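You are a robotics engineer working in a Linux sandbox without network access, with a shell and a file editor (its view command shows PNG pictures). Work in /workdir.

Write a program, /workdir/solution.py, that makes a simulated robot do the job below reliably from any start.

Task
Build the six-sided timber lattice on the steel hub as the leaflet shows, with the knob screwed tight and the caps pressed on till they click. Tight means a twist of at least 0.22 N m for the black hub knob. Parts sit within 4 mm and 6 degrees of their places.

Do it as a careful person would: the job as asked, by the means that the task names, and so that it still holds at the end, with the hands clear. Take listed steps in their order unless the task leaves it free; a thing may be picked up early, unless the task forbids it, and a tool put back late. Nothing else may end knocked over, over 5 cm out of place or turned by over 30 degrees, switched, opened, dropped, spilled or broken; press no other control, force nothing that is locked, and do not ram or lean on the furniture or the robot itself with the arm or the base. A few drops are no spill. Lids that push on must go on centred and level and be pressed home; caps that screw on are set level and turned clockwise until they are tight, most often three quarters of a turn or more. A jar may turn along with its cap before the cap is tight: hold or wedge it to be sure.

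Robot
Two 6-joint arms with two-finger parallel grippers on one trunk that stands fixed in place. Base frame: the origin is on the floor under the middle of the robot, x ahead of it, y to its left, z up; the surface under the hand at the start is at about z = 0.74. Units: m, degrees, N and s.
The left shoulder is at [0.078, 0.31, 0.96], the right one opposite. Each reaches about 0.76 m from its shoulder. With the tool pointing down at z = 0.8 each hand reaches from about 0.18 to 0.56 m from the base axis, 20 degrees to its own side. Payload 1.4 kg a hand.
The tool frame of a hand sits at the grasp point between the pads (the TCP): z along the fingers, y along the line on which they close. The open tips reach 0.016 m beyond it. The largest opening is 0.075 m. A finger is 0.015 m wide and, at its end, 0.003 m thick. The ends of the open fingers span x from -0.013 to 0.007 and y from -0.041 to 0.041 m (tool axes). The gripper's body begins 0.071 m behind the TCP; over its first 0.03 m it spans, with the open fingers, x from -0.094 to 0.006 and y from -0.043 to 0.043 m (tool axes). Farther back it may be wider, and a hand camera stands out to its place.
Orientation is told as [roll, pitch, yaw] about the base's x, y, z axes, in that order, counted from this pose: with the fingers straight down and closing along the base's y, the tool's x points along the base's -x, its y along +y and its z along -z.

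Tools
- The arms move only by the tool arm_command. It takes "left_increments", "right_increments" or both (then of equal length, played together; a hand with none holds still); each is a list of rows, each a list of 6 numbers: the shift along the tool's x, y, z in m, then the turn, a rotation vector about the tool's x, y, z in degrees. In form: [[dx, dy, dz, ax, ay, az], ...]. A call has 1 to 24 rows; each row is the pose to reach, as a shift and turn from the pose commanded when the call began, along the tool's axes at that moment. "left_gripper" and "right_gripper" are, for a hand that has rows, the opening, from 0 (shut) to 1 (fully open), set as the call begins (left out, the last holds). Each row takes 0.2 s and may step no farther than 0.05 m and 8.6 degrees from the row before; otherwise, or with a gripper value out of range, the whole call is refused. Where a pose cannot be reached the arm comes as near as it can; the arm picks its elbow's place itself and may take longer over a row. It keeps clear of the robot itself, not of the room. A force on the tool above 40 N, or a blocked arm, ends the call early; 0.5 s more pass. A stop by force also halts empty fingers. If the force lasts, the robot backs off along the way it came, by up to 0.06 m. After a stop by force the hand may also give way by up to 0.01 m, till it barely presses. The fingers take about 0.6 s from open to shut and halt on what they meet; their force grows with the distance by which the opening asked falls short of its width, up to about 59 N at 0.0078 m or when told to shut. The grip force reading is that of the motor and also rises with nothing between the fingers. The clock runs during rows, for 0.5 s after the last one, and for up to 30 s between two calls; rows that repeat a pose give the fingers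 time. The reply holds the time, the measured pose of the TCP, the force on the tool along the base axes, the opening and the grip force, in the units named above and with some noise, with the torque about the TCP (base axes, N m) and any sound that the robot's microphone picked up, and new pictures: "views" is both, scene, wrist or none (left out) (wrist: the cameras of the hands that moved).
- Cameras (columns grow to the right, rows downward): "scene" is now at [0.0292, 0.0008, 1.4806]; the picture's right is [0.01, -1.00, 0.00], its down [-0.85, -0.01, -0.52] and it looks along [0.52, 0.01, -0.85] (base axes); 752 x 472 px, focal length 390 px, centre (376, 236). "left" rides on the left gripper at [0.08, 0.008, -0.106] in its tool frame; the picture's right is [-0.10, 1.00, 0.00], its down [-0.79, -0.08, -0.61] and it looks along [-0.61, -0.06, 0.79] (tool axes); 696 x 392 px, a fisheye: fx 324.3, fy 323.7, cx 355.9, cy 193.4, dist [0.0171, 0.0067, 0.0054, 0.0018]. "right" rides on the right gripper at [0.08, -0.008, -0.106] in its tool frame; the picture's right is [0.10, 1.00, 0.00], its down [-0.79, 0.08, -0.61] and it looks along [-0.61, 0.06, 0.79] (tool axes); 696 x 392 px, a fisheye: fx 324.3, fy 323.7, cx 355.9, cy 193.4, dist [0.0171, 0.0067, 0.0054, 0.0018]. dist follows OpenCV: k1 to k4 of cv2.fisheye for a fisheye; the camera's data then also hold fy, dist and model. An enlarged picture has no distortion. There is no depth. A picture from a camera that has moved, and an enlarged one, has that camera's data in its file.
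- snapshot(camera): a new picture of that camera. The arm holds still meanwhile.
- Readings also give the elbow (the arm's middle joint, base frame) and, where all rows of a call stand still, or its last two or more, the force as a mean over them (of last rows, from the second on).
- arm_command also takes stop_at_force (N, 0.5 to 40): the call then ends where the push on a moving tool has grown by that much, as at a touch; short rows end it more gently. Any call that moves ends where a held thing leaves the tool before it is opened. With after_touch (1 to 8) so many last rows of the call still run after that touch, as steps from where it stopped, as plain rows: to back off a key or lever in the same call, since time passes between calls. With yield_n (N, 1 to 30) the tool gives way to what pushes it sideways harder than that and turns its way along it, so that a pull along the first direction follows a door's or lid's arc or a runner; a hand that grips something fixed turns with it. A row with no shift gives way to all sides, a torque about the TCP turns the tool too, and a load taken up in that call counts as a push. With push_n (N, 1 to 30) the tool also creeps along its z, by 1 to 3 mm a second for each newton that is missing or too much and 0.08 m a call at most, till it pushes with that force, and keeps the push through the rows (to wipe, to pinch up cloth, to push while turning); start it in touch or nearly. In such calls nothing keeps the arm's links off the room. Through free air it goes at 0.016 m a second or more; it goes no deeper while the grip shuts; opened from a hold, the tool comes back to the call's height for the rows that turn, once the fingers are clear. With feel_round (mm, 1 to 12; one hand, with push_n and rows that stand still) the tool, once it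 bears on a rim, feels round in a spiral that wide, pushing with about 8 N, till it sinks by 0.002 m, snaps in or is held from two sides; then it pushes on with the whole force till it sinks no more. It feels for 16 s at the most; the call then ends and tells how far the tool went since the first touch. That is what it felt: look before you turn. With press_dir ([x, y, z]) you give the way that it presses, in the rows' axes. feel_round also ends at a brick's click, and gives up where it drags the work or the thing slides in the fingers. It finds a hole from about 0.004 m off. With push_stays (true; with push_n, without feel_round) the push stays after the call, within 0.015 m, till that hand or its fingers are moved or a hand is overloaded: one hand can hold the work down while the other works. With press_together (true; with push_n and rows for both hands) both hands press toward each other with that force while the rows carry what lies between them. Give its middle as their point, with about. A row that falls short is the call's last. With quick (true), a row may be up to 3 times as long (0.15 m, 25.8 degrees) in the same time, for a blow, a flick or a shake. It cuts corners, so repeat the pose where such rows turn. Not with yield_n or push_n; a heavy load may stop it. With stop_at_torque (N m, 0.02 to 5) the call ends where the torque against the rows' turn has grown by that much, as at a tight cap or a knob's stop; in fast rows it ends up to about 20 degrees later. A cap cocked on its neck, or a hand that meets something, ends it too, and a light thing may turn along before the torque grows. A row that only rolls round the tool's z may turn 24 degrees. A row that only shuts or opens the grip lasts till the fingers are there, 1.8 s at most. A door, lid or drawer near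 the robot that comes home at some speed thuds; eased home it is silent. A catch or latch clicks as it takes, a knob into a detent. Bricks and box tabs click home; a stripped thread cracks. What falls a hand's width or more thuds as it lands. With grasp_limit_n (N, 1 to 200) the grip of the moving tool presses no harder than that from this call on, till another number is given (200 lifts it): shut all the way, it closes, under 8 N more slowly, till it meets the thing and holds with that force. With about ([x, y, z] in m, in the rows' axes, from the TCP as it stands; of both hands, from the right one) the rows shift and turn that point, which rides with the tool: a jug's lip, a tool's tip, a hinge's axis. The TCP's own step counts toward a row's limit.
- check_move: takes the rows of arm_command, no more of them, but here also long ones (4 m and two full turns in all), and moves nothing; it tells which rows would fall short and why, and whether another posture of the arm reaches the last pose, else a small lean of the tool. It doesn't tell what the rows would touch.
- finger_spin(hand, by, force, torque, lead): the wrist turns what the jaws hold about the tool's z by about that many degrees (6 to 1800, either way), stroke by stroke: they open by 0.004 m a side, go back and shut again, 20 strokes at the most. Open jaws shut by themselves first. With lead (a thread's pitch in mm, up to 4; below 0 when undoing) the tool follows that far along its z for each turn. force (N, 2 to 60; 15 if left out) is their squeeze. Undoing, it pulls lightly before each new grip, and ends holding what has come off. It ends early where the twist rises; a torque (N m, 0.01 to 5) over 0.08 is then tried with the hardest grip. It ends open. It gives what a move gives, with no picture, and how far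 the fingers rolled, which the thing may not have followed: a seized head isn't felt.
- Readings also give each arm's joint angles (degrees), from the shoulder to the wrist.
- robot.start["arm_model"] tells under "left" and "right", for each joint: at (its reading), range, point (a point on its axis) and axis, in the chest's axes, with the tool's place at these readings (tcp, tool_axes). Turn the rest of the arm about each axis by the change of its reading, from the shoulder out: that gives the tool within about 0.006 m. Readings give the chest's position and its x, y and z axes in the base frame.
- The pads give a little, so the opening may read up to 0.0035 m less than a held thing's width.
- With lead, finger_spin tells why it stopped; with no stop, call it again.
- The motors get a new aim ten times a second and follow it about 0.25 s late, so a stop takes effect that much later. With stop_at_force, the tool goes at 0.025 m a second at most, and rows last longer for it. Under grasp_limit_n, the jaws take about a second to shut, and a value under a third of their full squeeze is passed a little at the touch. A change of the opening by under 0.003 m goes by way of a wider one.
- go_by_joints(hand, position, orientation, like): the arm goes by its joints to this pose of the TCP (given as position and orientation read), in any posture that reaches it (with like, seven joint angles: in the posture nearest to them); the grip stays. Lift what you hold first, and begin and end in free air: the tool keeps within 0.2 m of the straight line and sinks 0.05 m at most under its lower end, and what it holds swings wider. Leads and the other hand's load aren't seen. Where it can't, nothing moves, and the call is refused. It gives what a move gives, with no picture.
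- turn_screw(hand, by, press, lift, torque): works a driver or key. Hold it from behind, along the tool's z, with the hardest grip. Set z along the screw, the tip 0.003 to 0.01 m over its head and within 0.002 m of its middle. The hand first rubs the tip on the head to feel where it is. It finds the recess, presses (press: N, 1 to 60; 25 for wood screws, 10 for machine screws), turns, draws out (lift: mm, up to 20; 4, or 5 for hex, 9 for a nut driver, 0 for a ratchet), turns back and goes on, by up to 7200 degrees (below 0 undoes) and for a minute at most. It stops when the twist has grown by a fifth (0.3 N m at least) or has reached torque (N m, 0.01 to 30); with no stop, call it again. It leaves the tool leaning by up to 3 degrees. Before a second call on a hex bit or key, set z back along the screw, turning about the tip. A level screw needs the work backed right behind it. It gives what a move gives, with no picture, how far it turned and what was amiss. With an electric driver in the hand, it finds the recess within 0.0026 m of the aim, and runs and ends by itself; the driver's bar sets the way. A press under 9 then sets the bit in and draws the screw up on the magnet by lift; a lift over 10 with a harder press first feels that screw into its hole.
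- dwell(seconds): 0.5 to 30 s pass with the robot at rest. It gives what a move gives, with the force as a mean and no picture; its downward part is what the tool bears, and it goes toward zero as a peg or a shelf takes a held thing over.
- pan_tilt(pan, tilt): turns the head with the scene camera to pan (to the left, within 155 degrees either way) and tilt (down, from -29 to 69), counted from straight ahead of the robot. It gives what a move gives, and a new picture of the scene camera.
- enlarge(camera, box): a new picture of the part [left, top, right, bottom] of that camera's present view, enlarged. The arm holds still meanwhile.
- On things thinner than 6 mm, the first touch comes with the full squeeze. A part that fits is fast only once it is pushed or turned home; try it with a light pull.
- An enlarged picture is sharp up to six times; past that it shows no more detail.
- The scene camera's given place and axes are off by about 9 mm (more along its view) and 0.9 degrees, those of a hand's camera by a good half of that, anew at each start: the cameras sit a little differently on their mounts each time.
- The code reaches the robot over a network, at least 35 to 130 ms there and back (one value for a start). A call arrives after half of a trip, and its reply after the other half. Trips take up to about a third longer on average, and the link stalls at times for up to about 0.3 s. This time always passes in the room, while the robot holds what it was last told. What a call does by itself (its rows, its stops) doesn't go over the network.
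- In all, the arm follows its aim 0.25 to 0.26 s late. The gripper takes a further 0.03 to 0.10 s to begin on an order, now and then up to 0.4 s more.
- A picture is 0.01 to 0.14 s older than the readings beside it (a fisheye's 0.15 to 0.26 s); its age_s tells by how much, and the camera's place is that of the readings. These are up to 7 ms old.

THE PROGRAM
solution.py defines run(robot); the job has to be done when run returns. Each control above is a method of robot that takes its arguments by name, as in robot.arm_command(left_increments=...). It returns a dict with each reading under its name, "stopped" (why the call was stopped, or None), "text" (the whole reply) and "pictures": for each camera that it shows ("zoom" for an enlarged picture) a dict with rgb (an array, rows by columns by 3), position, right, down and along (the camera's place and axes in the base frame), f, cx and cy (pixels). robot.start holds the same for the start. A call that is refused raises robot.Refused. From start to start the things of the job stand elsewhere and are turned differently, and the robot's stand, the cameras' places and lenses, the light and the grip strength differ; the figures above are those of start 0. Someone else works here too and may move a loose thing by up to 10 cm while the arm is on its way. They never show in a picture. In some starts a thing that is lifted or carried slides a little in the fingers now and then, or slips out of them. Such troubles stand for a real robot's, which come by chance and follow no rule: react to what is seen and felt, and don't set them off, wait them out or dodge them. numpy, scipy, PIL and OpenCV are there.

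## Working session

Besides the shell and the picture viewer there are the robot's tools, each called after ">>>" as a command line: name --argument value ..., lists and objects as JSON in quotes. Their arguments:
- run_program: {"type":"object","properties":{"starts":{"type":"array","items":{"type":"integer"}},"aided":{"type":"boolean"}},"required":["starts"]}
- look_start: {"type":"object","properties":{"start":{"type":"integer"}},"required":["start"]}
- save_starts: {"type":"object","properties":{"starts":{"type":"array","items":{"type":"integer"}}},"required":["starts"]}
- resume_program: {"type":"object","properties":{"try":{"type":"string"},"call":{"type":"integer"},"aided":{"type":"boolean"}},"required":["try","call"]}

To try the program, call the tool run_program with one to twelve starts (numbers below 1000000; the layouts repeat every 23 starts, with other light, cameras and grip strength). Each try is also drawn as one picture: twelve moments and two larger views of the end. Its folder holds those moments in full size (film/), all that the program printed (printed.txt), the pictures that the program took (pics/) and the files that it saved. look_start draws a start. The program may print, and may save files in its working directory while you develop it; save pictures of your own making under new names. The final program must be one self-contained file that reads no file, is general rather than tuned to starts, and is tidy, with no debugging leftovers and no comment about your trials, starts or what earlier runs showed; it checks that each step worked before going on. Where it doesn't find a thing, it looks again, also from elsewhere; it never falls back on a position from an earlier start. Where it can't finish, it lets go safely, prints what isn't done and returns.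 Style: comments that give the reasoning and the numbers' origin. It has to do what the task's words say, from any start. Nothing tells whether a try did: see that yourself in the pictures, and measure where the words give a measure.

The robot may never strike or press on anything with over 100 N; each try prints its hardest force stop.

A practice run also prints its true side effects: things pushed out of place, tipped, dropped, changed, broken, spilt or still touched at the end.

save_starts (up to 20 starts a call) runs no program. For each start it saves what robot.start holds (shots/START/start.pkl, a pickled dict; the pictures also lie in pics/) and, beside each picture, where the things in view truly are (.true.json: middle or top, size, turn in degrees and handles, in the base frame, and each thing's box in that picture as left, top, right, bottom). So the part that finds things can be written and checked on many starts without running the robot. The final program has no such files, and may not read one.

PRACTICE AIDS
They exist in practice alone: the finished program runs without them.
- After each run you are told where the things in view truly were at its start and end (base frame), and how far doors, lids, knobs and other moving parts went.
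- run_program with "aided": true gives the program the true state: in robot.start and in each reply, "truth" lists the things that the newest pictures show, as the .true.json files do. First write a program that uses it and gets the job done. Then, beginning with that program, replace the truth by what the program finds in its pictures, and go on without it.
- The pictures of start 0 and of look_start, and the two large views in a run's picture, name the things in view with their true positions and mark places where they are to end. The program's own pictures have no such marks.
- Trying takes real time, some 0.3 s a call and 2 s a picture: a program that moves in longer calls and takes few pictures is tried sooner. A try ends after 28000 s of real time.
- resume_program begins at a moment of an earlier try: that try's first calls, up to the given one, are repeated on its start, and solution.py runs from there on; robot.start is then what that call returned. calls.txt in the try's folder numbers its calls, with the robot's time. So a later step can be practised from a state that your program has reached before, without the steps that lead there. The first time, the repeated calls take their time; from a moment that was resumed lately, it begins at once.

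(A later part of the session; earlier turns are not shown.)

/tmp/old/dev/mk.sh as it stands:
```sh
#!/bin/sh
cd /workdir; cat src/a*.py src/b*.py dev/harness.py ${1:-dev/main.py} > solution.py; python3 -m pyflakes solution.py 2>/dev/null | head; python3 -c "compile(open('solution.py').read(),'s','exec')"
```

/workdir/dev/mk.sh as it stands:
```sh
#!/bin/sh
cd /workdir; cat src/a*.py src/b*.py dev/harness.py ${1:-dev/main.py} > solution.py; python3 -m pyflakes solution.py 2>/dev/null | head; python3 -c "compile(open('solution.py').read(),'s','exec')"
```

```bash
cd /workdir; cat src/b20_job.py
```

```text
# ----------------------------------------------------------------------------
# Handling a part
# ----------------------------------------------------------------------------

# How far above its place a part comes to rest by itself.
PROUD = {SPOKE: 0.0, LATH: 0.0, KNOB: 7.5 * MM, CAP: 2 * MM}
PITCH = 1.25 * MM   # of the stud, an M8
HOLD_DOWN = 30      # N; under it the hub takes about 0.5 N m before it slips on the bench
TIGHT = 0.45        # N m: the task's 0.22, and as much again for the friction that leaning on the knob adds
IDLE_TWIST = 0.05   # N m that the wrist reads while it turns freely


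class Fitter(Workshop):
    """Takes parts, sets them down, and mounts them."""

    def other(self, arm):
        return self.arms[1 - self.arms.index(arm)]

    def approach(self, move):
        """Look at the part from above, once more from just over its grasp, and go down round it."""
        arm, part = move.arm, move.part
        self.park(self.other(arm))
        opening = move.width + 2 * PLAY if move.width else 0
        view = self.viewpoint(arm, part.pose @ move.grasp, 0.07, [part])
        for first in (True, False):
            good = self.see(arm, arm.travel(view, self.room(), opening, wait=3, views="wrist"))
            # From so near, a fit may fail on a part that is in its place; then its colour has to fill that place.
            if part not in good and (first or self.sight.lacks(part, 0.8)):
                if part is not self.hub and not (part.seat and self.tight):
                    self.lose(part)
                    self.pick_out(self.sight)
                raise Setback(f"a {part.kind.name} isn't where it was")
            view = shift(z=0.03) @ part.pose @ move.grasp
        tool = part.pose @ move.grasp
        if not self.possible(arm, tool, opening, [part]):
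            raise Setback(f"there is no room beside a {part.kind.name}")
        arm.go(view, tool)
        if arm.settle(tool, 1.5 * MM, 2) > 4 * MM:
            raise Setback(f"the fingers don't get down beside a {part.kind.name}")

    def possible(self, arm, tool, opening, ignore):
        """Whether the arm reaches this pose, and the hand has room there to within what the pictures tell."""
        return arm.reach(tool[None])[1][0] > -2 * DEG and self.room().hand_gaps(arm, tool[None], opening, ignore)[0] > -2 * MM

    def clasp(self, move):
        """Shut the fingers on the part."""
        arm, part = move.arm, move.part
        arm.grip(0)
        if not -6 * MM < arm.opening - move.width < 4 * MM:
            if part not in self.lattice():
                self.lose(part)
            raise Setback(f"the fingers have missed a {part.kind.name}")
        part.hand_over(arm)
        arm.held = part

    def take(self, move):
        arm, part = move.arm, move.part
        self.approach(move)
        # From the lattice, a part has to come clear of the pins.
        lift = 0.03 + 0.012 * (part.pose[2, 3] > TABLE + 0.02)
        self.clasp(move)
        # The pads centre the part and square it; along them, it stays where it was.
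        local = inverse(move.grasp)
        axes = np.kron(np.eye(2), abs(local[:3, :3].T))
        part.loosen(axes @ spread(np.array([0.5, 2, 0.5]), np.array([2, 1, 2])))
        part.assume(local, axes @ spread(np.array([5, 0.5, 5]), np.array([1, 5, 2])))
        arm.load = part.kind.mass
        arm.go(shift(z=lift) @ arm.pose, wait=0)

    def tool_for(self, arm, place):
        return place @ inverse(arm.held.local)

    def let_go(self, arm, parent):
        arm.load = 0.0
        arm.relax()
        part, arm.held = arm.held, None
        part.hand_over(parent)
        arm.grip(arm.opening + 2 * PLAY + 2 * MM)
        return part

    def put(self, move):
        """Set the held part down on the bench."""
        arm, part, place = move.arm, move.part, move.place @ move.turn
        self.see(arm, arm.travel(arm.raised(place @ move.grasp, 0.04), self.room(), wait=3, views="wrist"))
        # If it has swung in the fingers, it lands as nearly level as the hand can bring it.
        for share in np.linspace(0, 1, 5):
            tool = between(self.tool_for(arm, place), place @ move.grasp, share)
            tool = shift(z=TABLE - apply(tool @ part.local, np.vstack(part.kind.shape.corners))[:, 2].min()) @ tool
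            if self.possible(arm, tool, arm.opening + 2 * PLAY, [part]):
                break
        arm.go(shift(z=0.015) @ tool, shift(z=-1.5 * MM) @ tool, step=8 * MM, free=False)
        self.let_go(arm, None)
        part.lay_flat(sliding(3, 3))
        arm.go(shift(z=0.03) @ arm.pose, wait=0)
        if part.kind in ROLLED:   # only a look tells which way it has fallen
            self.lose(part)

    def carry(self, move):
        self.take(move)
        self.put(move)

    def push(self, arm, way):
        """Push along the bench, and come clear of what was pushed."""
        arm.go(shift(*way) @ arm.pose, step=8 * MM, free=False)
        back = shift(*(-0.01 * unit(way))) @ arm.pose
        arm.go(back, arm.raised(back, 0.04), wait=0)

    def rake(self, move):
        way = (move.place[:3, 3] - move.part.pose[:3, 3]) * (1, 1, 0)
        self.approach(move)
        self.lose(move.part)
        self.push(move.arm, way)

    def sweep(self, move):
        """Take a lath by one end, draw a far part nearer with the other, and put the lath back."""
        arm, (part, blade, way, outcome) = move.arm, move.push
        before = part.pose[:2, 3]
        self.take(move)
        self.see(arm, arm.travel(arm.raised(blade @ move.grasp, 0.06), self.room(), wait=3, views="wrist"))
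        tool = self.tool_for(arm, shift(*(part.pose[:2, 3] - before)) @ blade)
        if not self.possible(arm, tool, arm.opening, [move.part]):
            raise Setback(f"the lath doesn't get behind the {part.kind.name}")
        arm.travel(arm.raised(tool, 0.03), self.room(), wait=0)
        # The stretched arm is soft enough to be sent a little into the bench, so the end is surely down.
        arm.go(shift(z=-3 * MM) @ tool, step=6 * MM, free=False)
        part.put(outcome, None, sliding(10, 10))
        self.push(arm, way)
        self.put(move)
        self.lose(part)

    def drag(self, move):
        """Slide the whole lattice along the bench, with no turn that could loosen the knob."""
        arm, way = move.arm, (move.place[:3, 3] - move.part.pose[:3, 3]) * (1, 1, 0)
        self.approach(move)
        arm.grip(0)
        before = arm.pose
        arm.go(shift(*way) @ before, step=5 * MM, free=False)
        arm.relax()
        self.hub.put(shift(*(arm.pose - before)[:2, 3]) @ self.hub.pose, None, sliding(3, 4))
        arm.grip(move.width + 2 * PLAY)
        self.see(arm, arm.go(arm.raised(arm.pose, 0.07), wait=3, views="wrist"))

    def bearers(self, seat):
        """The parts whose pins a seat is on."""
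        if seat.kind in (SPOKE, KNOB):
            return [self.hub]
        spokes = [other.part for other in self.seats if other.kind is SPOKE]
        return [spokes[(seat.number + k) % 6] for k in range(1 + (seat.kind is LATH))]

    def seat_pose(self, move):
        """Where the part has to go. Laths and caps follow the pins as these truly stand."""
        seat = move.seat
        place = self.hub.pose @ seat.local
        if seat.kind in (LATH, CAP):
            pins = np.array([apply(spoke.pose, (SPOKE_PIN, 0, PIN_TOP)) for spoke in self.bearers(seat)])
            x, y, _ = pins[-1] - pins[0]
            place = flat(*pins.mean(0)[:2], np.arctan2(y, x) if seat.kind is LATH else heading(place), place[2, 3])
        if seat.kind is SPOKE:   # as the knob comes tight, its flange swings the spokes by 1 to 2 degrees
            place = place @ shift(SPOKE_HOLE) @ spin(-0.9 * DEG) @ shift(-SPOKE_HOLE)
        return place @ move.turn

    def holes(self, move):
        """Where the part's holes are, counted from where they belong."""
        holes = HOLES[move.part.kind]
        return apply(inverse(self.seat_pose(move)) @ move.part.pose, holes) - holes

    def sits(self, move, slack=0.0):
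        """Whether the part is on its pins, as far down as it goes by itself."""
        off = self.holes(move)
        return norm(off[:, :2]).max() < 3.5 * MM and off[:, 2].max() < PROUD[move.part.kind] + move.seat.tolerance + slack

    def line_up(self, move):
        """Bring the held part to 3 mm above where it starts onto its pins; tell the tool's pose on the seat."""
        arm, part, seat = move.arm, move.part, move.seat
        above = shift(z=seat.travel + 3 * MM)
        view = self.viewpoint(arm, self.tool_for(arm, self.seat_pose(move)), 0.07, self.bearers(seat))
        good = self.see(arm, arm.travel(view, self.room(), wait=3, views="wrist"))
        if part not in good:
            raise Setback(f"the {part.kind.name} isn't seen in the fingers")
        if not any(other in good for other in self.lattice()):
            raise Setback("the lattice isn't where it was")
        tool = self.tool_for(arm, self.seat_pose(move))
        if not self.possible(arm, tool, arm.opening, [part]):
            raise Setback(f"the {part.kind.name} can't be mounted as it lies in the fingers")
        arm.travel(shift(z=0.015) @ above @ tool, self.room(), wait=0)
        self.see(arm, arm.go(above @ tool, wait=3, views="wrist"))
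        tool = self.tool_for(arm, self.seat_pose(move))
        arm.settle(above @ tool, 0.8 * MM, 3)
        arm.settle(above @ tool, 1.8 * MM, 4)
        if norm(self.holes(move)[:, :2]).max() > 2.5 * MM:
            raise Setback(f"the {part.kind.name} can't be brought over its place")
        return tool

    def clicked(self, move):
        return move.part.kind is CAP and self.clicks > move.clicks

    def slide_on(self, move):
        """Lower the held part down its pins as far as it goes, and press a cap on till it clicks."""
        arm, kind, rest = move.arm, move.part.kind, PROUD[move.part.kind]
        for again in (False, True, True):
            tool = shift(z=rest) @ self.line_up(move)
            arm.go(tool, step=4 * MM, wait=0, free=False)
            for force, stir in ((4, 0), (5, 6 * MM), (10, 6 * MM))[again:]:
                arm.press(tool, force, stir)
                if self.holes(move)[:, 2].max() < rest + 2 * MM:
                    break
            # The part may have given way in the fingers instead; only a picture tells.
            self.see(arm, arm.relax(views="wrist"))
            down = self.sits(move)
            # A cap takes 4 to 10 N; from 25 N it slides in the fingers.
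            for force in (7, 11, 15, 19) if down and kind is CAP else ():
                if not self.clicked(move):
                    arm.press(self.tool_for(arm, self.seat_pose(move)), force)
            arm.relax()   # a cap may pop off again as the arm eases
            if self.clicked(move) or down and kind is not CAP:
                return
            arm.go(shift(z=move.seat.travel + 0.01) @ tool, wait=0)
        raise Setback(f"a {kind.name} doesn't go onto its pin")

    def release(self, move):
        """Let the part go on its seat, and look whether it sits there."""
        arm, seat, tool = move.arm, move.seat, move.arm.pose
        part = self.let_go(arm, self.hub)
        self.hub.loosen(sliding(1, 1), level=True)
        for spoke in self.lattice() if seat.kind is not SPOKE else ():
            if spoke.kind is SPOKE:
                spoke.loosen(sliding(0, 0.5), about=SPOKE_HOLE * X)
        place = inverse(self.hub.pose) @ self.seat_pose(move)
        if seat.kind is KNOB:
            place = flat(0, 0, heading(part.local), part.local[2, 3])
        part.put(place, self.hub, spread(np.array([1.5, 1.5, 4]), 2))
        seat.part, part.seat = part, seat
        arm.go(shift(z=0.03) @ arm.pose, wait=0)
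        for height in (0.07, 0.11):
            good = self.see(arm, arm.travel(self.viewpoint(arm, tool, height, [part]), self.room(), wait=3, views="wrist"))
            # A cap that has clicked is home, whatever the picture makes of its height.
            if part in good and (self.clicked(move) or seat.kind is not CAP and self.sits(move, 1 * MM)):
                if seat.kind is not KNOB:
                    part.assume(place, spread(np.array([10, 10, 0.3]), np.array([0.3, 0.3, 10])))
                return
        popped = seat.kind is CAP and not self.clicked(move)
        if part in good or seat.kind is KNOB or popped or self.sight.lacks(part):
            self.lose(part)
            part.known = part in good
            raise Setback(f"a {part.kind.name} doesn't sit on its pin")

    def mount(self, move):
        self.take(move)
        move.clicks = self.clicks
        self.slide_on(move)
        if move.part.kind is KNOB:   # a first stroke makes the thread take
            move.part.seat = move.seat
            self.turn_knob(move)
        self.release(move)

    def stroke(self, move, yaw, height):
        """How far the hand can turn the knob clockwise from that place on the stud."""
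        angles = np.arange(41) * 5 * DEG
        tools = self.hub.pose @ flat(0, 0, yaw - angles, height) @ move.grasp
        free = (move.arm.reach(tools)[1] > 8 * DEG) & (self.room().hand_gaps(move.arm, tools, 60 * MM, [move.part]) > 0)
        return angles[max(np.argmin(np.r_[free, False]) - 1, 0)]

    def turn_knob(self, move):
        """One stroke, leaning on the knob so that the hub can't turn along; tell whether it is tight."""
        arm, place = move.arm, inverse(self.hub.pose) @ move.part.pose
        yaw, height = heading(place), place[2, 3]
        stroke = self.stroke(move, yaw, height)

        def tool(angle):
            return self.hub.pose @ flat(0, 0, yaw - angle, height) @ move.grasp

        def turn_through(angles, push):
            arm.play(arm.leading([arm.reading_for(tool(angle)) for angle in angles], push))

        # Pictures tell the height to 1 mm; well above the spokes, the knob spins freely.
        if height - PITCH * stroke / (2 * np.pi) > SPOKE_HEIGHT + 1.3 * MM:
            arm.press(tool(0), HOLD_DOWN / 3)
            turn_through(np.linspace(0, stroke, 2 + int(stroke / (7 * DEG)))[1:], HOLD_DOWN / 3)
            return False
        arm.press(tool(0), HOLD_DOWN)
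        angle, twists = 0.0, np.zeros(1)
        while angle < stroke:
            step = (2 if twists[-2:].max() > 0.1 or len(twists) < 3 else 8) * DEG
            turn_through([angle + step / 2, angle + step], HOLD_DOWN)
            angle += step
            twists = np.append(twists, arm.torque[2] - IDLE_TWIST)
            # A reading is off by 0.04 N m, so one alone needs a wider margin than two. A twist that
            # stays high for 18 degrees without getting there is all that the hub's hold allows.
            if twists[-1] > TIGHT + 0.08 or twists[-2:].mean() > TIGHT or np.sum(twists > 0.3) > 8:
                return True
            if np.sum(twists > 0.15) > 20:
                raise Setback("the hub turns along before the knob is tight")
        return False

    def regrip_knob(self, move):
        """Let the knob go, turn back, and take it where the longest stroke begins."""
        arm = move.arm
        knob = self.let_go(arm, self.hub)
        height = knob.local[2, 3]
        yaw = max(heading(knob.local) + np.arange(6) * 60 * DEG, key=lambda yaw: self.stroke(move, yaw, height))
        start = self.hub.pose @ flat(0, 0, yaw, height)
        # Of the two ways round, only the one that the wrist's joint goes is open.
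        about = -arm.linkage.signs[5] * (arm.reach((start @ move.grasp)[None])[0][0, 5] - arm.joints[5])
        back = about + wrap(yaw - heading(knob.local) - about)
        angles = np.linspace(back, 0, 2 + int(abs(back) / (7.5 * DEG)))
        knob.put(flat(0, 0, yaw, height), self.hub, spread(np.array([0.3, 0.3, 1.5]), np.array([1, 1, 3])))
        self.hub.loosen(sliding(0.5, 1), level=True)
        self.see(arm, arm.follow([arm.reading_for(start @ spin(-angle) @ move.grasp) for angle in angles], wait=3, views="wrist"))
        arm.settle(self.hub.pose @ flat(0, 0, heading(knob.local), knob.local[2, 3]) @ move.grasp, 1.5 * MM, 2)
        self.clasp(move)

    def knob_move(self, knob):
        """The hand and the grasp that give the longest strokes."""
        moves = [Move("screw", 0, arm, knob, GRASPS[KNOB], 0, turned, seat=knob.seat) for arm in self.arms for turned in range(6)]
        return max(moves, key=lambda move: self.stroke(move, heading(knob.local), knob.local[2, 3]))

    def screw(self, move):
        """Turn the knob till it is tight. The thread is six turns long, and a stroke up to half a turn."""
        self.approach(move)
        self.clasp(move)
        for _ in range(40):
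            if self.turn_knob(move):
                self.tight = True
                self.let_go(move.arm, self.hub).loosen(sliding(0, 4))
                self.hub.loosen(sliding(1, 4), level=True)
                for part in self.lattice()[1:-1]:
                    part.loosen(sliding(0, 1), about=SPOKE_HOLE * X)
                self.see(move.arm, move.arm.go(move.arm.raised(move.arm.pose, 0.07), wait=3, views="wrist"))
                return
            self.regrip_knob(move)
        raise Setback("the knob doesn't get tight")
```

```bash
cd /workdir; cat src/b30_job.py; sed -n 250,290p src/a80_grasps.py
```

```text
# ----------------------------------------------------------------------------
# The job
# ----------------------------------------------------------------------------

class Job(Fitter):
    """Goes through the leaflet's steps. Each move is planned from what is known then, so after
    a setback it is enough to empty the hands and look round."""

    def __init__(self, robot):
        super().__init__(robot)
        self.site, self.founded = None, False   # where the hub belongs, and whether it has been there
        self.move = None                        # the move under way
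        self.surveyed = None                    # the leaflet's step for which all was last checked

    def due(self):
        """The leaflet's step that is to be done, or None after the last."""
        return min((seat.step for seat in self.seats if not seat.part or seat.kind is KNOB and not self.tight), default=None)

    def planner(self):
        if self.site is None:
            planner = Planner(self.arms, self.bench, self.parts, self.seats)
            self.site = planner.choose_site() if planner.bare else self.hub.pose
            self.founded = norm(self.site[:2, 3] - self.hub.pose[:2, 3]) < 1e-6
        # A hub that has slid by a little stays there; one that has been pushed away has to go back.
        back = (self.site - self.hub.pose)[:2, 3]
        site = shift(*back * (norm(back) > 0.015)) @ self.hub.pose if self.founded else self.site
        return Planner(self.arms, self.bench, self.parts, self.seats, site)

    def look_round(self):
        puzzles = self.survey()
        for arm in self.arms:
            if not arm.calibrated:
                self.calibrate(arm)
                self.park(arm)
        self.search(puzzles)
        if not self.hub.known:
            raise Setback("the hub isn't found")
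        if len(self.lattice()) == 1 and self.site is not None and norm(self.hub.pose[:2, 3] - self.site[:2, 3]) > 0.02:
            self.site = None
        self.surveyed = self.due()

    def step(self):
        """Make the next move."""
        knob = next(seat.part for seat in self.seats if seat.kind is KNOB)
        self.move = move = self.knob_move(knob) if knob and not self.tight else self.planner().next_move()
        if move is None or move.action == "drag":   # then the lattice stays wherever it is afterwards
            self.site = None
        if move is None:
            raise Setback(f"no part for step {self.due()} can be taken")
        known = len(self.known())
        getattr(self, move.action)(move)
        self.founded |= move.part is self.hub
        if len(self.known()) < known or move.action == "drag":
            self.surveyed = None
        self.move = None

    def recover(self):
        """After a move that failed, get the hand empty and away from the parts."""
        move = self.move
        arm, part = move.arm, move.part
        part.snags.append((arm, move.grasp))
        move.setbacks += 1
        arm.relax(opening=0 if arm.held else None)
        if arm.held and arm.opening < 3 * MM:
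            arm.held, arm.load = None, 0.0
            self.lose(part)
        if not arm.held:
            arm.grip(max(arm.opening + PLAY, move.width + 2 * PLAY))
            arm.go(arm.raised(arm.pose, 0.04), wait=0)
        elif part.seat or move.seat and self.clicked(move):
            self.release(move)
        else:
            away = self.planner().put_away(move) if move.setbacks < 3 else None
            if away:
                arm.go(arm.raised(arm.pose, np.clip(TABLE + PIN_TOP + 0.01 - part.pose[2, 3], 0.01, 0.045)), wait=0)
                self.put(away)
            else:
                self.set_down(arm)
        self.move = None

    def set_down(self, arm):
        """Lower what the hand holds onto whatever lies below, and let it go."""
        lowest = apply(arm.held.pose, arm.held.kind.shape.points)[:, 2].min()
        with contextlib.suppress(Setback):
            arm.go(shift(z=TABLE - lowest) @ arm.pose, step=4 * MM, stop_at_force=8)
        self.lose(self.let_go(arm, None))
        arm.go(arm.raised(arm.pose, 0.04), wait=0)

    def build(self):
        """Go on till the lattice is whole, or till eight setbacks or 25 moves have brought no progress."""
        progress = setbacks = moves = 0
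        while setbacks < 8 and moves < 25:
            try:
                if self.move:
                    self.recover()
                if self.surveyed is None or self.surveyed != self.due():
                    self.look_round()
                if not self.due():
                    return
                moves += 1
                self.step()
            except Setback as setback:
                print(f"Setback: {setback}.")
                self.surveyed = None
                setbacks += 1
            if len(self.lattice()) + self.tight > progress:
                progress, setbacks, moves = len(self.lattice()) + self.tight, 0, 0

    def leave(self):
        """Empty the hands and take them away, whatever has happened."""
        for _ in range(4):
            with contextlib.suppress(Setback):
                if self.move:
                    self.recover()
                for arm in self.arms:
                    self.park(arm)
                return

    def faults(self):
        """What isn't as the task asks."""
        faults = [] if self.tight else ["the knob isn't tight"]
        for seat in self.seats:
            if not seat.part:
                faults.append(f"a {seat.kind.name} of step {seat.step} isn't mounted")
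            elif norm(seat.part.local[:3, 3] - seat.local[:3, 3]) > 4 * MM:
                faults.append(f"a {seat.kind.name} seems to be over 4 mm off its place")
        if self.clicks < sum(part.kind is CAP for part in self.lattice()):
            faults.append("a cap was heard to pop off")
        return faults


def run(robot):
    job = Job(robot)
    try:
        job.build()
    finally:
        job.leave()
    print("Not done: " + "; ".join(job.faults()) + "." if job.faults() else "The lattice is built.")

    def to_seat(self, seats):
        """The best direct move onto one of the seats that are due, of a plan that fills them all."""
        parts = [part for part in self.loose if part.kind is seats[0].kind]
        moves = {}
        for arm, seat_costs, seat_turns in zip(self.arms, *self.seating(seats)):
            for row, part in enumerate(parts):
                grasps, costs, turns = self.taking(arm, part)
                for column, seat in enumerate(seats if len(grasps) else ()):
                    total = costs + seat_costs[column, grasps]
                    best, known = total.argmin(), moves.get((row, column))
                    if total[best] < (known.cost if known else 2 * self.EXTRA_MOVE):
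                        put = part.kind.turns[seat_turns[column, grasps[best]]] @ GRASPS[part.kind].tools[grasps[best]]
                        moves[row, column] = Move("mount", total[best], arm, part, GRASPS[part.kind], grasps[best], turns[best],
                                                  put, seat=seat)
        table = np.outer(np.ones(len(parts)), [self.EXTRA_MOVE * (4 if seat.step == seats[0].step else 2) for seat in seats])
        for pair, move in moves.items():
            table[pair] = move.cost
        planned = [moves[pair] for pair in zip(*linear_sum_assignment(table)) if pair in moves]
        due = [move for move in planned if move.seat.step == seats[0].step and self.room.load_gaps(
            move.part.kind, (self.site @ move.seat.local)[None], set(self.room.things) - set(self.loose) | {move.part}) > 5 * MM]
        return min(due, key=lambda move: move.cost - 10 * self.in_the_way(move.part), default=None)

    def to_place(self, part, places, bonus=0.0, rolled=None):
        """The best move of a part to one of these places on the bench, each with its own extra cost."""
        table, extra, moves = GRASPS[part.kind], bonus + np.zeros(len(places)), []
        puts = rolled or table
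        for arm in self.arms:
            grasps, costs, turns = self.taking(arm, part)
            costs = costs + (rolled.costs[grasps] if rolled else 0)
            keep = np.argsort(costs)[:min(24, np.isfinite(costs).sum())]
            if not len(keep) or not len(places):
                continue
            grasps, costs, turns = grasps[keep], costs[keep], turns[keep]
            hopeful = np.argsort(extra + (costs + self.rate(arm, puts, places, grasps)[0]).min(1))[:12]
            put_costs, put_turns = self.rate(arm, puts, places[hopeful], grasps, [part])
            total = extra[hopeful, None] + costs + put_costs
            row, column = np.unravel_index(total.argmin(), total.shape)
            if np.isfinite(total[row, column]):
                put = part.kind.turns[put_turns[row, column]] @ puts.tools[grasps[column]]
                moves.append(Move("carry", total[row, column], arm, part, table, grasps[column], turns[column], put,
```

```bash
cd /workdir; sh dev/mk.sh; cp -r src /tmp/src_b034; tail -3 solution.py
```

```text
        if q.part: say('END',q.kind.name,q.number,mmdeg(inverse(q.local)@q.part.local),q.part.pose[:3,3]*1e3)
def run(robot):
    whole(begin(robot))
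```

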